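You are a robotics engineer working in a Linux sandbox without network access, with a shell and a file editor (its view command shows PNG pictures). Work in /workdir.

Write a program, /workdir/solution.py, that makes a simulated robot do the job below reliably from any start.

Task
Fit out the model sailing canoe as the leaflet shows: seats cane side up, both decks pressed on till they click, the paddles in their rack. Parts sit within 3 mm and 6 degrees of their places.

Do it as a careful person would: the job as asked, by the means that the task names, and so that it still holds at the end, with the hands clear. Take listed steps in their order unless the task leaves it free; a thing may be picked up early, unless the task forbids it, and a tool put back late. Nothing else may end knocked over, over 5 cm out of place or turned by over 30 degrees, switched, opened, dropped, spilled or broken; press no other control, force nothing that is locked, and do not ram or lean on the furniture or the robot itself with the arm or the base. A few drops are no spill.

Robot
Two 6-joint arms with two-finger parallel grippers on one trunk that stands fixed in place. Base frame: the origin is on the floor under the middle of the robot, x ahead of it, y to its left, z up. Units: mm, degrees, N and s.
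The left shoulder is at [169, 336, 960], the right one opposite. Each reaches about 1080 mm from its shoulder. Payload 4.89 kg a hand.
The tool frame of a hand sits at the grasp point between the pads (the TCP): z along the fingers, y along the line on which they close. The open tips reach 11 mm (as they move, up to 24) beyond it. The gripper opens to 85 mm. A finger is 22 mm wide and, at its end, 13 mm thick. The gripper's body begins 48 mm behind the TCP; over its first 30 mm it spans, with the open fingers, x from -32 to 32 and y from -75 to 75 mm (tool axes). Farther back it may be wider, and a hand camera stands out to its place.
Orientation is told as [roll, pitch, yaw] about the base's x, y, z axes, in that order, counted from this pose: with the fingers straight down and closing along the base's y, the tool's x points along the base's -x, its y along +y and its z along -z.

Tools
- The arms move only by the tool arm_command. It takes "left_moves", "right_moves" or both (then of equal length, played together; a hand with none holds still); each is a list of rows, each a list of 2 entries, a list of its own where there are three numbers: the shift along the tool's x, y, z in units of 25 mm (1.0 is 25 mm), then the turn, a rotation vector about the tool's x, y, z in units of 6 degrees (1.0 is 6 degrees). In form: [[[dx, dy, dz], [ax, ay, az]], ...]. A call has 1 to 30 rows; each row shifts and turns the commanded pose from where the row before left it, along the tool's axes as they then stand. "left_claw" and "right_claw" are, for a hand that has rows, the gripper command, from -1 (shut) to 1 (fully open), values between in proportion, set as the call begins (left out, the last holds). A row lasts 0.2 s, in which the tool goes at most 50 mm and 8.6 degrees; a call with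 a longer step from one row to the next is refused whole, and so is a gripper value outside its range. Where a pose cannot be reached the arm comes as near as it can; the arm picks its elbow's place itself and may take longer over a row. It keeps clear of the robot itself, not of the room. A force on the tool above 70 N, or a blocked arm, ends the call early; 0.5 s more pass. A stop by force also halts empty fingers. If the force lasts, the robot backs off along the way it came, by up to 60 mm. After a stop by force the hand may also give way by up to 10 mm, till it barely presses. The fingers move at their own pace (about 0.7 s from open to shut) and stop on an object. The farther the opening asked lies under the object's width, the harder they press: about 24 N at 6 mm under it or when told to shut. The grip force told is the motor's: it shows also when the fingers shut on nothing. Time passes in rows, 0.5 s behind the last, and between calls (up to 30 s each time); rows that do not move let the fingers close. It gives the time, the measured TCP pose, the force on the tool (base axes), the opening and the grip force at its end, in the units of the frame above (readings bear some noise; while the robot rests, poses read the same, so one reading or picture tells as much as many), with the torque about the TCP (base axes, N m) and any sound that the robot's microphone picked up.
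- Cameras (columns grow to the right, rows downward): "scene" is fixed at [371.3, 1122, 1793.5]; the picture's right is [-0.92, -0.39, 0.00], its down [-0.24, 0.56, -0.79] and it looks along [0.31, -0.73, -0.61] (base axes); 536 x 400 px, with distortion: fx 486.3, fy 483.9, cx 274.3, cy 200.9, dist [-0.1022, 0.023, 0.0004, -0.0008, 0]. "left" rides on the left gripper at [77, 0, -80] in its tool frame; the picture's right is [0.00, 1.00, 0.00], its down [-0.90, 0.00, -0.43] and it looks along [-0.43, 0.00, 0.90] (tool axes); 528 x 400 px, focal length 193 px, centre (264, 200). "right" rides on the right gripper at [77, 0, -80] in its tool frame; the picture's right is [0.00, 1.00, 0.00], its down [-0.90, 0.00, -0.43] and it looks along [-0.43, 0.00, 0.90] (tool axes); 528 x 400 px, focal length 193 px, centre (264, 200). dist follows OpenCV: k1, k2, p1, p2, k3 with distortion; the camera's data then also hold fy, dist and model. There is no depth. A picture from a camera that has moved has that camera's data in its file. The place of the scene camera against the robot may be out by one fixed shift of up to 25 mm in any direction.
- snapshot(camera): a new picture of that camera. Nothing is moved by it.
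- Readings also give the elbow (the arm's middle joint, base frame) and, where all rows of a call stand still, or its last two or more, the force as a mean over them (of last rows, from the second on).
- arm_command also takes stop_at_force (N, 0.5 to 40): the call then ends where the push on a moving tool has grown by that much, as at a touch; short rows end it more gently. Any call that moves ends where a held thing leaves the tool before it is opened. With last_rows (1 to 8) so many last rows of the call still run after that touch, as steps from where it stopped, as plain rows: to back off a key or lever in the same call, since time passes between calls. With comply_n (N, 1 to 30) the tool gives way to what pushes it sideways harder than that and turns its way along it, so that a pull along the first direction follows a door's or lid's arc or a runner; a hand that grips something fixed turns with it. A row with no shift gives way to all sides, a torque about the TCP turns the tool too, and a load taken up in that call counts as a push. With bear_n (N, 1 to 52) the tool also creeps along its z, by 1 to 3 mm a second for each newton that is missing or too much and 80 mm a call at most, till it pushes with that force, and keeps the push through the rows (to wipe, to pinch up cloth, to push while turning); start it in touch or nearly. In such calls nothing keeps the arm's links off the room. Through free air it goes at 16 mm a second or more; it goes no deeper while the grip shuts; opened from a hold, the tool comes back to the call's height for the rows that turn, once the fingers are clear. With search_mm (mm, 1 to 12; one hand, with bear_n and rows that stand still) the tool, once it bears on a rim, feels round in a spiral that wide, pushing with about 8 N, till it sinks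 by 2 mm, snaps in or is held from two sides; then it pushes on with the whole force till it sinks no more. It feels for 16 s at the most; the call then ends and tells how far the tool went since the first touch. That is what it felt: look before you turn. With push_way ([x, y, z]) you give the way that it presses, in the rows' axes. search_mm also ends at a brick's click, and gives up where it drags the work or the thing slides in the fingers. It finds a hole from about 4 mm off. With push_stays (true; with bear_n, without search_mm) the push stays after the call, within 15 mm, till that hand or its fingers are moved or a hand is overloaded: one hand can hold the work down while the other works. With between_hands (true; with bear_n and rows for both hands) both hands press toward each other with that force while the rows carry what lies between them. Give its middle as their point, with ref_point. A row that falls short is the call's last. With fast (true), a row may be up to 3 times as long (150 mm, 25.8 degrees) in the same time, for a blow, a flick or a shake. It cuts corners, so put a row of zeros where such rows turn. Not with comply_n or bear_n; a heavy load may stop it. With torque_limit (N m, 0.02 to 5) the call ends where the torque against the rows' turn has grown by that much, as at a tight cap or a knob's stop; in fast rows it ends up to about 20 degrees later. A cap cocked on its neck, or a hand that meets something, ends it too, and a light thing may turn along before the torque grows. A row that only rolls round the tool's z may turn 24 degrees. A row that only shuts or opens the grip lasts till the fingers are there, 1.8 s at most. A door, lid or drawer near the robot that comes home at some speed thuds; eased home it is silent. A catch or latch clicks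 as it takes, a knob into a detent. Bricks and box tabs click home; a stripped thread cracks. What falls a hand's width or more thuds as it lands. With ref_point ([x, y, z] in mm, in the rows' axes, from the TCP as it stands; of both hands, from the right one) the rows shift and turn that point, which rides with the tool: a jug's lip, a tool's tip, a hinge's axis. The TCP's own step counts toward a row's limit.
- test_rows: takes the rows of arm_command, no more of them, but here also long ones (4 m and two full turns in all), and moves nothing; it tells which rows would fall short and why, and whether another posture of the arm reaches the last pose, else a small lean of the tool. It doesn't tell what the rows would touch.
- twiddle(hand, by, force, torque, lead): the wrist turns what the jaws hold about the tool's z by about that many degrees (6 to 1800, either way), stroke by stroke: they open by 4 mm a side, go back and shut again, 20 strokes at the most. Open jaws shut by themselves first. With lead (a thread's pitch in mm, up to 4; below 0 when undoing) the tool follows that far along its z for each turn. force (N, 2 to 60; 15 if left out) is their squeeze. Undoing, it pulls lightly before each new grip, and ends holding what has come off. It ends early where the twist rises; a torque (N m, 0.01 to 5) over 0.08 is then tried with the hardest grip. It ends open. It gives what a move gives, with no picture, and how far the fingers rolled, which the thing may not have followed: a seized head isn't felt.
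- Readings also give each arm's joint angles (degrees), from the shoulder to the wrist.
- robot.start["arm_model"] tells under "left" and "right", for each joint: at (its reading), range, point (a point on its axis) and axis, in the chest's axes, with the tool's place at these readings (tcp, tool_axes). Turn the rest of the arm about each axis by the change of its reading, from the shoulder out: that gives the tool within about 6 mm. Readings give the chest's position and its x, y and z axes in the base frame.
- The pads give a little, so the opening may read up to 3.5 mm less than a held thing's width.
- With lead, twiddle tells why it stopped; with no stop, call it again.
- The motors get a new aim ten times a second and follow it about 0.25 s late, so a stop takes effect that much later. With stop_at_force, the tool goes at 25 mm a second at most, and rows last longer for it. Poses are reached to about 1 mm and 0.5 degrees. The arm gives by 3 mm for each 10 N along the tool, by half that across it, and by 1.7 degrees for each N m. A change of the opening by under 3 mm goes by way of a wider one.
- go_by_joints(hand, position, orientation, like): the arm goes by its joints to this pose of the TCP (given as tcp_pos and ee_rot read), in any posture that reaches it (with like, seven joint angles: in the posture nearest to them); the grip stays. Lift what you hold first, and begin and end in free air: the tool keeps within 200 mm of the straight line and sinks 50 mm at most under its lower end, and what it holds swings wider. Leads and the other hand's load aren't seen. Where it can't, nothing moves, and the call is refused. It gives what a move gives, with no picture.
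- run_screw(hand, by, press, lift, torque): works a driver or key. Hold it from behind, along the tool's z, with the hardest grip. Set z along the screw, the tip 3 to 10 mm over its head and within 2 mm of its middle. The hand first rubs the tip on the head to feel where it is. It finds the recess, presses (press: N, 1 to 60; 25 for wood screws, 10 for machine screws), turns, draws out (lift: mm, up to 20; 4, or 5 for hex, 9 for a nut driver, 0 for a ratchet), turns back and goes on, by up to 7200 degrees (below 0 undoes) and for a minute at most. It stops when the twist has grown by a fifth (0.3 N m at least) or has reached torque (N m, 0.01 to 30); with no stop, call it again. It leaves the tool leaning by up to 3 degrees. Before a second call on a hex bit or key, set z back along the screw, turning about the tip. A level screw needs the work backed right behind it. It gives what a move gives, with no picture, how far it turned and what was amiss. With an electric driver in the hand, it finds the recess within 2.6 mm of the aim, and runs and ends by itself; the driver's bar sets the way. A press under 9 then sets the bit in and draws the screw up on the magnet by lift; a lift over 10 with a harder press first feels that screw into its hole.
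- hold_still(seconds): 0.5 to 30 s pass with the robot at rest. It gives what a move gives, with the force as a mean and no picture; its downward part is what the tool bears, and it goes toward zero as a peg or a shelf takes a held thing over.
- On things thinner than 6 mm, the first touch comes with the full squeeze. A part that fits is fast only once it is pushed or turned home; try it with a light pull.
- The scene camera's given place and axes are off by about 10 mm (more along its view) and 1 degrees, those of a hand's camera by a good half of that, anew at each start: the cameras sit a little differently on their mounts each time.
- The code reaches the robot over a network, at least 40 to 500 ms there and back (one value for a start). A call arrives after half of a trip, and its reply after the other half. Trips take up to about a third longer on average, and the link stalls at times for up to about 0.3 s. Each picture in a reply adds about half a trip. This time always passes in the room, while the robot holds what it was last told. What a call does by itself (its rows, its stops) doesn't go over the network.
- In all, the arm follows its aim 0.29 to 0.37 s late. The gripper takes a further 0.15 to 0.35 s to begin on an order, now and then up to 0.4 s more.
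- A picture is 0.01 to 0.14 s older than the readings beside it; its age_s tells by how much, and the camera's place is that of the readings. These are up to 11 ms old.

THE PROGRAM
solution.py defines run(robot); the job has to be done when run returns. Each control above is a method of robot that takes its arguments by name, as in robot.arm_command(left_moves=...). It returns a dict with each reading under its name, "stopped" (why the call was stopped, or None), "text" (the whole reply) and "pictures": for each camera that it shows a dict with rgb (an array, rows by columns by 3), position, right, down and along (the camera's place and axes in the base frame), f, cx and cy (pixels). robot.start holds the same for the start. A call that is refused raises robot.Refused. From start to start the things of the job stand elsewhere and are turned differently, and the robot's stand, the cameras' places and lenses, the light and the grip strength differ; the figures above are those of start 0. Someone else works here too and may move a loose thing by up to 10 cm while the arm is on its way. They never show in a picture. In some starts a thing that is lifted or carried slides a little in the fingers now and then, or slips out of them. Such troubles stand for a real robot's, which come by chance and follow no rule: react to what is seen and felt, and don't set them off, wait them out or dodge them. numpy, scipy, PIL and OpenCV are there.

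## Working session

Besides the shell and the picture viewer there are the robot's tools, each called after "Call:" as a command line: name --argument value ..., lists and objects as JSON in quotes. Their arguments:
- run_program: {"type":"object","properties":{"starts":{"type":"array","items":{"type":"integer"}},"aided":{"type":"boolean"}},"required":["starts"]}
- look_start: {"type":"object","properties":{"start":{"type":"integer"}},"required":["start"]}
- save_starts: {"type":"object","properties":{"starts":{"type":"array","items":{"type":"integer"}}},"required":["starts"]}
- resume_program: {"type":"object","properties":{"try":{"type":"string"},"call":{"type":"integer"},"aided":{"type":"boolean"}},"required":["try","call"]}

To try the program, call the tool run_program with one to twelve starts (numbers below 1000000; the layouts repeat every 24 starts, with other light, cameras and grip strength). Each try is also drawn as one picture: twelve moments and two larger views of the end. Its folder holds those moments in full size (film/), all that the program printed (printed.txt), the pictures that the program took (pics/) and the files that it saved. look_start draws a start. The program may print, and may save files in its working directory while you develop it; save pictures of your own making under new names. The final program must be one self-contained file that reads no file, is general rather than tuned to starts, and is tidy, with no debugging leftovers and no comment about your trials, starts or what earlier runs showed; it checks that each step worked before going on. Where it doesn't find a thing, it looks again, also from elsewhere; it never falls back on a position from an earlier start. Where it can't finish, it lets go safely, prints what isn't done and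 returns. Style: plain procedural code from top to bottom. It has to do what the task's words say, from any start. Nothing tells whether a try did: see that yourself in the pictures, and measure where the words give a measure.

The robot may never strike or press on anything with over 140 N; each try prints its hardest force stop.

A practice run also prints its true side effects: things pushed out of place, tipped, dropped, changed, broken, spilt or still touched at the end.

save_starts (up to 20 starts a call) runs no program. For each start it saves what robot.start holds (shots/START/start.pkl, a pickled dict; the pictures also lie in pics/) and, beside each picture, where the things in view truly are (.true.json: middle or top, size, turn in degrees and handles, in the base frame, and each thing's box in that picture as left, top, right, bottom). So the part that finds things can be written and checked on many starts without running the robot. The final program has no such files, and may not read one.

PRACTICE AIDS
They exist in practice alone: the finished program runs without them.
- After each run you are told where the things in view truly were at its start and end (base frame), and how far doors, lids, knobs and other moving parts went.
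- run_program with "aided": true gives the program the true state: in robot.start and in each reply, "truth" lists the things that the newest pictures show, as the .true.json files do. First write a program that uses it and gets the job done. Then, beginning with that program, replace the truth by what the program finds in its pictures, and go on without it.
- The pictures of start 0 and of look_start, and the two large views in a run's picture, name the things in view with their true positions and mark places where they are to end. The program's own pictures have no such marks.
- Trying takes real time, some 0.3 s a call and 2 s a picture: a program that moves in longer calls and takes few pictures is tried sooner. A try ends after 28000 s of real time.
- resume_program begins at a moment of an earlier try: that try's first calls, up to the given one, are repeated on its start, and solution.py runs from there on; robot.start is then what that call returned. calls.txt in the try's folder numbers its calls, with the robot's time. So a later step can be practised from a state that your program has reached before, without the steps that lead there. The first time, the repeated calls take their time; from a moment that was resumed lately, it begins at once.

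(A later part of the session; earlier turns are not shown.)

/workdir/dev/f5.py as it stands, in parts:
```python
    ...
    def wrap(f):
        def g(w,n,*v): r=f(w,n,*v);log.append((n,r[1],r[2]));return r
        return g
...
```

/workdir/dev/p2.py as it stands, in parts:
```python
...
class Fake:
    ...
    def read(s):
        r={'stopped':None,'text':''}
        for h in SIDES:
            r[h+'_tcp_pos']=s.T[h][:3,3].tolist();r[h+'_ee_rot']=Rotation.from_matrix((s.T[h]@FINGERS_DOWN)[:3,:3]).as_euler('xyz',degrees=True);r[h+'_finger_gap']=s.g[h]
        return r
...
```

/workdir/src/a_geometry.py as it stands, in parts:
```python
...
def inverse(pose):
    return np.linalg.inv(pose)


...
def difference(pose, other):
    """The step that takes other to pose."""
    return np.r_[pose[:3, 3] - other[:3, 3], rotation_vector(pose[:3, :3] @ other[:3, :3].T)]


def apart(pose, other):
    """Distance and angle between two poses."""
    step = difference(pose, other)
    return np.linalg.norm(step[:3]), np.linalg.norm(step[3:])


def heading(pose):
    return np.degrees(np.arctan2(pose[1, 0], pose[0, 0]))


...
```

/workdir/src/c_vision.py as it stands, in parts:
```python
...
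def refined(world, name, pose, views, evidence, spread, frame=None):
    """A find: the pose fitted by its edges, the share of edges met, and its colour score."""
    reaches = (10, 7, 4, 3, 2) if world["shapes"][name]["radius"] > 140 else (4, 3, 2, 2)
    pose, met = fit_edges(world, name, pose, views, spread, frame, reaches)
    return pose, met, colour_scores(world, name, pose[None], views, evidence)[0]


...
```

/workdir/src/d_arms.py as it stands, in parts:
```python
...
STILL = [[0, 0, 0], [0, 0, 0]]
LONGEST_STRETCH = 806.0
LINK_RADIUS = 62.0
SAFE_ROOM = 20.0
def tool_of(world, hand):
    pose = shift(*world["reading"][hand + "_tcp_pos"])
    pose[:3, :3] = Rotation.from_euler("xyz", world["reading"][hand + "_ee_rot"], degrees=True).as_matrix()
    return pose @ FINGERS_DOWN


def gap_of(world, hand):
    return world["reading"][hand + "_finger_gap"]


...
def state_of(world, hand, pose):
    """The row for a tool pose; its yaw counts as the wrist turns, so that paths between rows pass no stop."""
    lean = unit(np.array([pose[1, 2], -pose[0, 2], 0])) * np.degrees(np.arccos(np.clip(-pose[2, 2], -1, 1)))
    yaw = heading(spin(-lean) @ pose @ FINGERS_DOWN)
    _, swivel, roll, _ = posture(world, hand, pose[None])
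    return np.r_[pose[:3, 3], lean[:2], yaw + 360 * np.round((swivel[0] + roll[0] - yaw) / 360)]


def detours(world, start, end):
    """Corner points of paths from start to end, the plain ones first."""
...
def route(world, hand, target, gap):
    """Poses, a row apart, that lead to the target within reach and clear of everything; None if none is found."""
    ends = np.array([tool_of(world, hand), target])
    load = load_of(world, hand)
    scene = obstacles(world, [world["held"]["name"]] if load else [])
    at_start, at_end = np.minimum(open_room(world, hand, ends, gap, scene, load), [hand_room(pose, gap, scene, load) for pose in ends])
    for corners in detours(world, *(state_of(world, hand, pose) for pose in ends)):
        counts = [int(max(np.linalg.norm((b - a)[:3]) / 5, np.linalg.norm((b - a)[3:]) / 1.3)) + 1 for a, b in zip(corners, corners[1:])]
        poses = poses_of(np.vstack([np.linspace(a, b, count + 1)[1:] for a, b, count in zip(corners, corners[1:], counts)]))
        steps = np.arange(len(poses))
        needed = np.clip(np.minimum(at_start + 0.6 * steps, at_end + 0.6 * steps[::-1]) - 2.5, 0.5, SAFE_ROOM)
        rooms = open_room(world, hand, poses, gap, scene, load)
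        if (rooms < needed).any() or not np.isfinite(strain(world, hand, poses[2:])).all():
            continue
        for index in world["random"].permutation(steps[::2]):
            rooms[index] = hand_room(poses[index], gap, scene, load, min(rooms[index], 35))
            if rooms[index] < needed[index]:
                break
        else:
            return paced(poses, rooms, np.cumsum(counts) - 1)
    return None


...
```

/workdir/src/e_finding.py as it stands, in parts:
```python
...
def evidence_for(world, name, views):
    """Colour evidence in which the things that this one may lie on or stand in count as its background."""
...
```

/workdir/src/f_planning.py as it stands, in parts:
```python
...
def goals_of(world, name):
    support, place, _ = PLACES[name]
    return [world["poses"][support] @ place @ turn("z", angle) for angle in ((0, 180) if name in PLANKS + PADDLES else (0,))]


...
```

```bash
cd /workdir && python3 - <<'EOF'
p='/workdir/src/d_arms.py'
s=open(p).read()
s=s.replace("LONGEST_STRETCH = 806.0","LONGEST_STRETCH = 811.0")
s=s.replace("    for corners in detours(world, *(state_of(world, hand, pose) for pose in ends)):","    for attempt, corners in enumerate(detours(world, *(state_of(world, hand, pose) for pose in ends))):")
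s=s.replace("- 2.5, 0.5, SAFE_ROOM)","- 2.5, 0.5, max(SAFE_ROOM - attempt / 15, 6))")
open(p,'w').write(s)
EOF
cat > dev/wrap.py <<'EOF'


# ================= development only
import pickle as _pk, time as _time
np.set_printoptions(precision=1, suppress=True, linewidth=200)
_D = {"n": 0, "t0": _time.time(), "w": None, "truth": None}
def _log(*a):
    w = _D["w"]
    print("[%4.0f %4.0f p%d]" % (w["reading"]["time"] if w else 0, _time.time() - _D["t0"], _D["n"]), *a, flush=True)
def _wrap(name, after):
    f = globals()[name]
    def g(world, *a, **k):
        _D["w"] = world
        before = {"poses": dict(world["poses"]), "held": world["held"] and dict(world["held"])}
        r = f(world, *a, **k)
        after(world, r, before, *a, **k)
        return r
    globals()[name] = g
def _look(w, v, b, hand):
    v["id"] = _D["n"]
    _pk.dump({"view": {k: (np.uint8(x) if k == "rgb" else x) for k, x in v.items() if k not in ("paints", "free")},
              "world": {k: x for k, x in w.items() if k not in ("robot", "shapes", "reading", "random")}}, open("v%03d.pkl" % _D["n"], "wb"))
    _D["n"] += 1
_wrap("look", _look)
def _cmd(w, r, b, hand, rows, gap=None, **k):
    R = w["reading"]
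    extra = [l for l in R["text"].split("\n") if l and not l.startswith(("left_", "right_", "chest", "time", "left joints", "right joints"))]
    if extra: _log("   !", hand, k, extra, "gap", R[hand + "_finger_gap"], R[hand + "_tcp_pos"])
_wrap("command", _cmd)
_wrap("find_near", lambda w, r, b, n, p, v: _log("near", n, r[0][:3, 3], "hd %.0f tilt %.0f" % (heading(r[0]), np.degrees(np.arccos(min(1, r[0][2, 2])))), "moved %.1f/%.1f" % apart(r[0], p), "met %.2f col %.2f" % r[1:], [x.get("id") for x in v][:4]))
_wrap("find_hull", lambda w, r, b, v: _log("hull", r, r and (w["poses"]["hull"][:3, 3], round(heading(w["poses"]["hull"]), 2)), [difference(m, np.eye(4)) for m in w["mount"].values()]))
_wrap("survey", lambda w, r, b: _log("survey: missing", [n for n in w["shapes"] if n not in w["poses"]]))
_wrap("travel", lambda w, r, b, h, t, g=None: r or _log("** travel failed", h, t[:3, 3], tool_of(w, h)[:3, 3]))
_wrap("settle", lambda w, r, b, h, p, t=.35: apart(tool_of(w, h), p)[0] > max(.6, t) and _log("   settle off", difference(tool_of(w, h), p)))
def _plan(w, r, b, n, *a):
    _log("plan", n, r and (r["hand"], "cost %.1f w %.0f open %.0f" % (r["cost"], r["width"], r["opening"]), state_of(w, r["hand"], w["poses"][n] @ r["grip"]), "to", state_of(w, r["hand"], r["goal"] @ r["grip"])))
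_wrap("plan_fitting", _plan); _wrap("plan_shifting", _plan)
_wrap("take", lambda w, r, b, n, p, v: _log("take" if r else "** take failed", n, "gap", gap_of(w, p["hand"])))
def _grip(w, v, b, spread):
    n = w["held"]["name"]; p = w["poses"][n]
    _, met, col = refined(w, n, p, [v], evidence_for(w, n, [v]), CARRIED / 5)
    _log("   grip", n, "change", difference(w["held"]["pose"], b["held"]["pose"]), "met %.2f col %.2f" % (met, col), "gap", v["gap"])
_wrap("measure_grip", _grip)
def _aim(w, r, b, place):
    s = PLACES[w["held"]["name"]][0]
    _D["seat"] = r
    _log("   aim", None if r is None else difference(r, w["poses"][s] @ place @ inverse(w["held"]["pose"])))
_wrap("aim", _aim)
_wrap("bear_down", lambda w, r, b, h, f, n, **k: _log("   bear", f, k, "off", difference(tool_of(w, h), _D["seat"]), "F", w["reading"].get(h + "_mean force") or w["reading"][h + "_ft_force"], "click" * r))
_wrap("insert", lambda w, r, b, g: _log("insert" if r else "** insert failed"))
def _inp(w, r, b, n, p):
    g = min(goals_of(w, n), key=lambda g: apart(p, g)[1])
    if apart(p, g)[0] < 20: _log("in place" if r else "** not in place", n, difference(p, g))
_wrap("in_place", _inp)
_wrap("fit_part", lambda w, r, b, n: _log("=====" if r else "** FAILED", n))
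EOF
cat > build.sh <<'EOF'
#!/bin/sh
cd /workdir
cat src/[a-y]_*.py > solution.py
[ "$1" = dev ] && cat dev/wrap.py >> solution.py
[ -n "$2" ] && cat "$2" >> solution.py
python3 -m py_compile solution.py && wc -l solution.py
EOF
chmod +x build.sh; cp solution.py dev/collector.py; ./build.sh dev
cd dev; export OMP_NUM_THREADS=1 OPENBLAS_NUM_THREADS=1; timeout 500 python3 p2.py 6 17 21 15 14 10
```

```text
1491 solution.py
6 22s rows 1667 calls 96 **carry floor board
17 26s rows 1820 calls 107 shift floor board 4.8 w26 (3s) | **carry floor board | shift mast thwart 3.1 w61 (1s)
21 15s rows 1698 calls 98 floor board 4.2
15 25s rows 1833 calls 103 shift bow deck 5.4 w16 (8s)
14 20s rows 1811 calls 103 shift mast thwart 4.0 w61 (1s)
10 16s rows 1690 calls 96 
```

```bash
cd /workdir && ls && wc -l src/* dev/wrap.py && cat build.sh && cat src/a_geometry.py src/b_models.py
```

```text
__pycache__
build.sh
data
dev
pics
runs
shots
show_truth.py
solution.py
src
start0
tab.py
  187 src/a_geometry.py
  157 src/b_models.py
  287 src/c_vision.py
  240 src/d_arms.py
  232 src/e_finding.py
  153 src/f_planning.py
  180 src/g_job.py
   55 dev/wrap.py
 1491 total
#!/bin/sh
cd /workdir
cat src/[a-y]_*.py > solution.py
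[ "$1" = dev ] && cat dev/wrap.py >> solution.py
[ -n "$2" ] && cat "$2" >> solution.py
python3 -m py_compile solution.py && wc -l solution.py
"""Fits out the model sailing canoe, in the order of its leaflet.

Every thing on the table has a small model made of convex solids. The hand cameras find each
model by its colours and then fit its edges; a planner picks grips and paths that the arms can
reach and that touch nothing. Lengths are in mm, angles in degrees, poses are 4 x 4 matrices.
"""
import functools
import itertools

import cv2
import numpy as np
from scipy.spatial import ConvexHull, cKDTree
from scipy.spatial.transform import Rotation


# ---------------------------------------------------------------- poses

def shift(x=0.0, y=0.0, z=0.0):
    pose = np.eye(4)
    pose[:3, 3] = x, y, z
    return pose


def spin(vector):
    pose = np.eye(4)
    pose[:3, :3] = Rotation.from_rotvec(np.radians(vector)).as_matrix()
    return pose


def turn(axis, degrees):
    return spin(np.eye(3)["xyz".index(axis)] * degrees)


def inverse(pose):
    return np.linalg.inv(pose)


def moved(pose, points):
    return np.asarray(points, float) @ pose[:3, :3].T + pose[:3, 3]


def rotation_vector(matrix):
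    return Rotation.from_matrix(matrix[:3, :3]).as_rotvec(degrees=True)


def nudged(pose, step):
    """The pose shifted by step[:3] and turned about its own origin by step[3:], in base axes."""
    result = spin(step[3:]) @ pose
    result[:3, 3] = pose[:3, 3] + step[:3]
    return result


def difference(pose, other):
    """The step that takes other to pose."""
    return np.r_[pose[:3, 3] - other[:3, 3], rotation_vector(pose[:3, :3] @ other[:3, :3].T)]


def apart(pose, other):
    """Distance and angle between two poses."""
    step = difference(pose, other)
    return np.linalg.norm(step[:3]), np.linalg.norm(step[3:])


def heading(pose):
    return np.degrees(np.arctan2(pose[1, 0], pose[0, 0]))


def unit(vectors):
    return vectors / np.maximum(np.linalg.norm(vectors, axis=-1, keepdims=True), 1e-9)


# ---------------------------------------------------------------- models

def box(xs, ys, zs):
    return np.array(list(itertools.product(xs, ys, zs)), float)


def prism(outline, zs):
    return np.array([(x, y, z) for x, y in outline for z in zs], float)


def circle(x, y, radius, sides=16):
    angles = (np.arange(sides) + 0.5) * 2 * np.pi / sides
    return np.c_[x + radius * np.cos(angles), y + radius * np.sin(angles)]


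def rectangle(x0, x1, y0, y1):
    return np.array([(x0, y0), (x1, y0), (x1, y1), (x0, y1)], float)


def spaced(start, end, step):
    count = max(1, int(round(np.linalg.norm(end - start) / step)))
    return start + (np.arange(count)[:, None] + 0.5) / count * (end - start)


def thinned(points, cell):
    return points[np.unique((points / cell).round(), axis=0, return_index=True)[1]]


def line(points, z, paint, closed=True, rim=False):
    """Edges of a level patch whose paint lies left of the points; a rim counts only as an outline."""
    points = np.c_[points, np.full(len(points), z)]
    ends = np.roll(points, -1, 0) if closed else points[1:]
    up = np.array([0.0, 0.0, 1.0])
    return [(a, b, up, unit(np.cross(b - a, up)) if rim else up, paint, "round" if rim else "patch")
            for a, b in zip(points, ends)]


def model(solids, lines=(), rough=(), step=3.0, bevel=0.0):
    """Samples faces and edges of convex solids, given as (corners, paint); rough ones give no edges."""
    planes, faces, edges, frame = [], [], list(lines), []
    for number, (corners, paint) in enumerate([*solids, *rough]):
        hull = ConvexHull(corners)
        planes.append(np.unique(hull.equations.round(6), axis=0))
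        for index, triangle in enumerate(hull.simplices):
            a, b, c = corners[triangle]
            normal = hull.equations[index, :3]
            area = np.linalg.norm(np.cross(b - a, c - a)) / 2
            count = int(np.ceil(area / step ** 2))
            mix = (0.3 + np.outer(np.arange(count), [0.754878, 0.569840])) % 1
            mix = np.where(mix.sum(1, keepdims=True) > 1, 1 - mix, mix)
            faces += [(*point, *normal, area / count, PAINTS.index(paint)) for point in a + mix @ [b - a, c - a]]
            for side, neighbour in enumerate(hull.neighbors[index]):
                other = hull.equations[neighbour, :3]
                if neighbour > index and normal @ other < 0.9999:
                    start, end = corners[np.delete(triangle, side)]
                    if np.cross(end - start, normal) @ other < 0:
                        start, end = end, start
                    frame += [start, end, *spaced(start, end, step)]
                    if number < len(solids):
                        edges.append((start, end, normal, other, paint, "sharp" if normal @ other < 0.7 else "round"))
    samples = np.array([(*point, *unit(end - start), *left, *right, PAINTS.index(paint), EDGE_KINDS.index(kind), number)
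                        for number, (start, end, left, right, paint, kind) in enumerate(edges)
                        for point in spaced(start, end, 0.7 * step)]).reshape(-1, 15)
    faces, frame, pieces = np.array(faces), np.array(frame), [corners for corners, _ in [*solids, *rough]]
    shape = {"planes": np.vstack(planes), "firsts": np.cumsum([0] + [len(p) for p in planes[:-1]]),
             "corners": np.vstack(pieces), "bevel": bevel,
             "solids": np.split(np.arange(sum(map(len, pieces))), np.cumsum([len(p) for p in pieces[:-1]]))}
    faces = faces[depth_in(shape, faces[:, :3] + 0.2 * faces[:, 3:6]) < 0]
    over, left, right = (depth_in(shape, samples[:, :3] + 0.3 * (a * samples[:, 6:9] + b * samples[:, 9:12])) > 0.1
                         for a, b in ((1, 1), (1, -1), (-1, 1)))
    drawn = samples[:, 14] < len(lines)
    shape["edges"] = samples[drawn | ~(over | left | right) | over & (left != right)]
    shape["faces"] = faces[faces[:, 7] > 0]
    cloud = np.vstack([frame, faces[:, :3]])
    shape["cloud"], shape["coarse cloud"] = thinned(cloud, 0.6 * step), thinned(cloud, 5.0)
    shape["middle"] = (cloud.min(0) + cloud.max(0)) / 2
    shape["radius"] = np.linalg.norm(cloud - shape["middle"], axis=1).max()
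    pick_samples(shape)
    return shape


def pick_samples(shape, count=110):
    """A few faces, evenly by area, and a few edges: enough to score a pose by colour."""
    area = np.cumsum(shape["faces"][:, 6])
    shape["few faces"] = shape["faces"][np.searchsorted(area, (np.arange(count) + 0.5) / count * area[-1])]
    edges = shape["edges"][shape["edges"][:, 13] < 2]
    edges = edges[~hidden_by(shape, np.eye(4), np.array([0, 0, -9000.0]), halo_of(edges))]
    shape["few edges"] = edges[np.linspace(0, len(edges) - 1, count).astype(int)]


def halo_of(edges):
    """Points a little outside the edges."""
    return edges[:, :3] + 3.5 * unit(edges[:, 6:9] + edges[:, 9:12])


def depth_in(shape, points):
    """How deep each point lies in the shape; negative outside it."""
    heights = points @ shape["planes"][:, :3].T + shape["planes"][:, 3]
    return -np.maximum.reduceat(heights, shape["firsts"], axis=1).min(1)


def hidden_by(shape, pose, eye, points):
    """Which points the shape hides from the eye."""
    back = inverse(pose)
    points, eye = moved(back, points), moved(back, eye)
    near = np.linalg.norm(np.cross(unit(points - eye), shape["middle"] - eye), axis=1) < shape["radius"]
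    normals, offsets = shape["planes"][:, :3], shape["planes"][:, 3] + 0.25
    at_point, at_eye = points[near] @ normals.T + offsets, normals @ eye + offsets
    crossing = at_point / np.where(np.abs(at_point - at_eye) < 1e-9, 1e-9, at_point - at_eye)
    enter = np.where(at_point > 0, np.where(at_eye > 0, 2.0, crossing), 0.0)
    leave = np.where((at_eye > 0) & (at_point <= 0), crossing, 1.0)
    hidden = np.zeros(len(points), bool)
    hidden[near] = (np.maximum.reduceat(enter, shape["firsts"], axis=1)
                    < np.minimum.reduceat(leave, shape["firsts"], axis=1)).any(1)
    return hidden


# ---------------------------------------------------------------- the kit

PAINTS = [None, "table", "tan", "brown", "brass", "blue", "ash", "cedar", "white", "red", "dark"]
EDGE_KINDS = ["sharp", "round", "patch"]
TABLE_HEIGHT = 740.0
WORK_AREA = np.array([(560, -800), (1250, 700)])
GUNWALE = 74.0


def beam(y):
    """Half the hull's width at the gunwale, y from its middle."""
    return 46.0 * (1 - (np.abs(y) / 228.2) ** 2.4)


def hull_model():
    """Origin on the table under the hull's middle; x points to the rack, y to the stern."""
    rough, lines = [], []
    section = [(0.0, 39.5), (0.5, 39.5), (0.78, 43.0), (0.94, 54.0), (1.0, 70.0)]
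    for side, y0 in itertools.product((-1, 1), range(-150, 150, 50)):
        for (f0, z0), (f1, z1) in zip(section, section[1:]):
            rough.append((np.array([(side * (f * (beam(y) - 2.3) + out * f), y, z - out * (1.01 - f))
                                    for y in (y0, y0 + 50) for f, z in ((f0, z0), (f1, z1)) for out in (0, 3.5)]), "cedar"))
        rough.append((prism([(side * (beam(y) + out), y) for y in (y0, y0 + 50) for out in (-2.2, 2)], (70, GUNWALE)), "brown"))
    for end in (-1, 1):
        ys = end * np.linspace(150, 209, 6)
        rough.append((prism([(side * (beam(y) - 2.4), y) for y in ys for side in (-1, 1)], (72, GUNWALE)), "tan"))
        rough.append((prism([(side * (beam(y) + 2), y) for y in ys for side in (-1, 1)], (48, GUNWALE - 0.1)), "brown"))
        rough.append((box((-4.5, 4.5), (end * 167, end * 187), (GUNWALE, 78.5)), "tan"))
        rough.append((np.array([(x, end * y, z) for x in (-4, 4) for y, z in ((210, 50), (210, 76), (228, 98), (237, 95), (228, 60))]), "brown"))
        rough.append((prism(circle(0, end * 55, 2.2, 6), (39.5, 50)), "brass"))
        plate = [(-end * (beam(y) - 2.4), y) for y in ys[::-1]] + [(end * (beam(y) - 2.4), y) for y in ys]
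        lines += line(np.array(plate), GUNWALE, "tan", closed=False)
        ys = end * np.linspace(-210, 210, 29)
        lines += line(np.c_[end * (beam(ys) + 2), ys], GUNWALE, "brown", closed=False, rim=True)
    for y in (48, 112):
        lines += line(rectangle(79.5, 84.5, y - 12.5, y + 12.5), 35.5, "dark")
    lines += line(circle(0, -118, 5.0, 8)[::-1], 49.2, "tan")
    for xs, ys, zs, paint in (((-9.8, 9.8), (-127.8, -108.2), (39.5, 49.2), "tan"),
                              ((-47.7, 96.7), (-149.6, 149.6), (0, 17.0), "white")):
        rough.append((box(xs, ys, zs), paint))
        lines += line(rectangle(*xs, *ys), zs[1], paint, rim=True)
    shape = model([(box((73.3, 90.7), (20.4, 139.6), (17.0, 35.5)), "brown")], lines, rough, step=4.0)
    faces = shape["faces"][shape["faces"][:, 5] > 0.5]
    shape["faces"] = faces[~hidden_by(shape, np.eye(4), np.array([0, 0, 900.0]), faces[:, :3])]
    pick_samples(shape, 250)
    pockets = [(box((side * x, side * beam(y)), (y - half, y + half), (60, GUNWALE)), "cedar") for side in (-1, 1)
               for x, y, half in ((26, 112, 16.5), (38, 0, 10.5), (34.5, -58, 16.5), (24.5, -118, 13.5))]
    shape["cloud"] = np.vstack([shape["cloud"], model(pockets, step=4.0)["cloud"]])
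    return shape


def plank_model(length, width, thickness, paint, bevel, holes=(), radius=0.0):
    """Origin in the middle; x runs along it."""
    solid = box((-length / 2, length / 2), (-width / 2, width / 2), (-thickness / 2, thickness / 2))
    lines = [edge for x in holes for edge in line(circle(x, 0, radius, 8)[::-1], thickness / 2, paint)]
    return model([(solid, paint)], lines, step=2.5, bevel=bevel)


def deck_model(knob):
    """Origin under the knob; x points to the narrow end."""
    outline = [(y - 177, side * (beam(y) + 2)) for y in (151, 179, 207) for side in (-1, 1)]
    return model([(prism(outline, (0.2, 7.9)), "brown"), (prism(circle(0, 0, knob), (7.9, 24)), "brass")],
                 step=2.5, bevel=1.3)


def paddle_model():
    """Origin at the blade's end; the blade is wide along x."""
    blade = np.vstack([box((-12, 12), (-2, 2), (0, 42)), box((-3, 3), (-2, 2), (64, 64))])
    return model([(blade, "ash"), (prism(circle(0, 0, 3, 12), (64, 120)), "ash"),
                  (box((-9, 9), (-4, 4), (120, 131)), "ash")], step=2.5, bevel=0.8)


def mast_model():
    """Origin at the foot; the sail points along x."""
    boom = prism(circle(-69, 0, 2.5, 8), (4, 104)) @ turn("y", 90)[:3, :3].T
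    sail = np.array([(x, y, z) for x, z in ((4, 72), (102, 72), (4, 167)) for y in (-0.4, 0.4)])
    return model([(prism(circle(0, 0, 4, 12), (0, 190)), "tan"), (boom, "tan")], rough=[(sail, None)], step=3.0)


def pennant_model():
    """Origin at the foot; the flag points along x."""
    flag = np.array([(x, y, z) for x, z in ((3, 41), (34, 51), (3, 61)) for y in (-0.4, 0.4)])
    return model([(prism(circle(0, 0, 3, 12), (0, 75)), "tan"), (flag, "red")], step=2.0)


def rest_model():
    rails = [(box((-140, 140), (y - 3, y + 3), (6, 16)), "blue") for y in (-24, 24)]
    return model([(box((-140, 140), (-40, 40), (1, 6)), "blue"), *rails], step=4.0)


def block_model():
    return model([(box((-110, 110), (-30, 30), (0, 22)), "blue")], step=4.0)


def leaflet_model():
    """A tent card; its printed side faces -x."""
    front, whole = (np.array([(x, y, z) for x, z in section for y in (-210, 210)]) for section in
                    (((-96, 0), (57, 265), (58, 263), (-94, 0)), ((-93, 0), (58, 262), (96, 0))))
    shape = model([(front, "white")], rough=[(whole, None)], step=10.0)
    shape["faces"] = shape["faces"][shape["faces"][:, 3] < 0]
    pick_samples(shape)
    return shape


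def gripper_boxes(gap):
    """Middles and half sizes of the boxes that make up a hand, in its tool frame."""
    tip, inner = finger_tip(gap), gap / 2
    outer = min(inner + 44, 76)
    sided = [(11, inner, inner + 7, tip - 37.5, tip), (11, inner, inner + 13.5, tip - 37.5, tip - 6),
             (19.5, inner, inner + 14, tip - 60, tip - 38), (13.5, inner, inner + 22, tip - 60, tip - 37),
             (13.5, inner, inner + 32, tip - 60, tip - 44), (15, inner, outer, tip - 80, tip - 54),
             (19.5, 20, max(outer, 68), -95, tip - 72)]
    spans = [(-x, x, *sorted((side * y0, side * y1)), z0, z1) for x, y0, y1, z0, z1 in sided for side in (-1, 1)]
    spans += [(-32, 32, -40, 40, -103, -48), (-56, -32, -19, 19, -120, -83), (38, 99, -15, 15, -120, -83),
              (-40, 40, -40, 40, -200, -103)]
    spans = np.array(spans, float).reshape(-1, 3, 2)
    return spans.mean(2), (spans[..., 1] - spans[..., 0]) / 2


def finger_tip(gap):
    """How far the finger tips reach beyond the TCP."""
    return float(np.interp(gap, [0, 14, 25, 34, 42, 64, 85], [24.2, 24.2, 23.8, 23.1, 22.1, 17.8, 10.6]))


def build_shapes():
    paddle = paddle_model()
    return {"hull": hull_model(), "rest": rest_model(), "block": block_model(), "leaflet": leaflet_model(),
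            "floor board": plank_model(149.6, 25.7, 9, "tan", 0.6, (-55, 55), 3.15),
            "short seat": plank_model(62.7, 25.9, 8, "tan", 1.3), "long seat": plank_model(79, 25.9, 8, "tan", 1.3),
            "yoke": plank_model(85.7, 14, 8, "brown", 1.5), "mast thwart": plank_model(61, 20, 8, "brown", 1.2, (0,), 5.2),
            "bow deck": deck_model(7.5), "stern deck": deck_model(8.0),
            "fore paddle": paddle, "aft paddle": paddle, "mast": mast_model(), "pennant": pennant_model()}


# How the tall parts stand in their block.
IN_BLOCK = {"mast": shift(-45, 0, 6) @ turn("z", 180) @ turn("y", 3.6),
            "fore paddle": shift(0, 0, 6) @ turn("z", 90) @ turn("x", -2),
            "aft paddle": shift(41, 0, 6) @ turn("z", 90) @ turn("x", -2),
            "pennant": shift(85.5, 0, 6) @ turn("y", 2.3)}


# Each part in the leaflet's order: what it goes on, its pose there, and how far it sinks in.
PLACES = {"floor board": ("hull", shift(0, 0, 44) @ turn("z", 90), 10.5),
          "short seat": ("hull", shift(0, 112, 73), 5.0),
          "yoke": ("hull", shift(0, 0, 73), 5.0),
          "long seat": ("hull", shift(0, -58, 73), 5.0),
          "mast thwart": ("hull", shift(0, -118, 73), 5.0),
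          "bow deck": ("hull", shift(0, -177, GUNWALE) @ turn("z", -90), 4.5),
          "stern deck": ("hull", shift(0, 177, GUNWALE) @ turn("z", 90), 4.5),
          "aft paddle": ("hull", shift(82, 112, 20.5) @ turn("z", 90), 15.0),
          "fore paddle": ("hull", shift(82, 48, 20.5) @ turn("z", 90), 15.0),
          "mast": ("hull", shift(0, -118, 40) @ turn("z", 90), 37.0),
          "pennant": ("stern deck", shift(0, 0, 10), 14.0)}
PLANKS = ["floor board", "long seat", "short seat", "yoke", "mast thwart"]
DECKS = ["bow deck", "stern deck"]
PADDLES = ["fore paddle", "aft paddle"]
```

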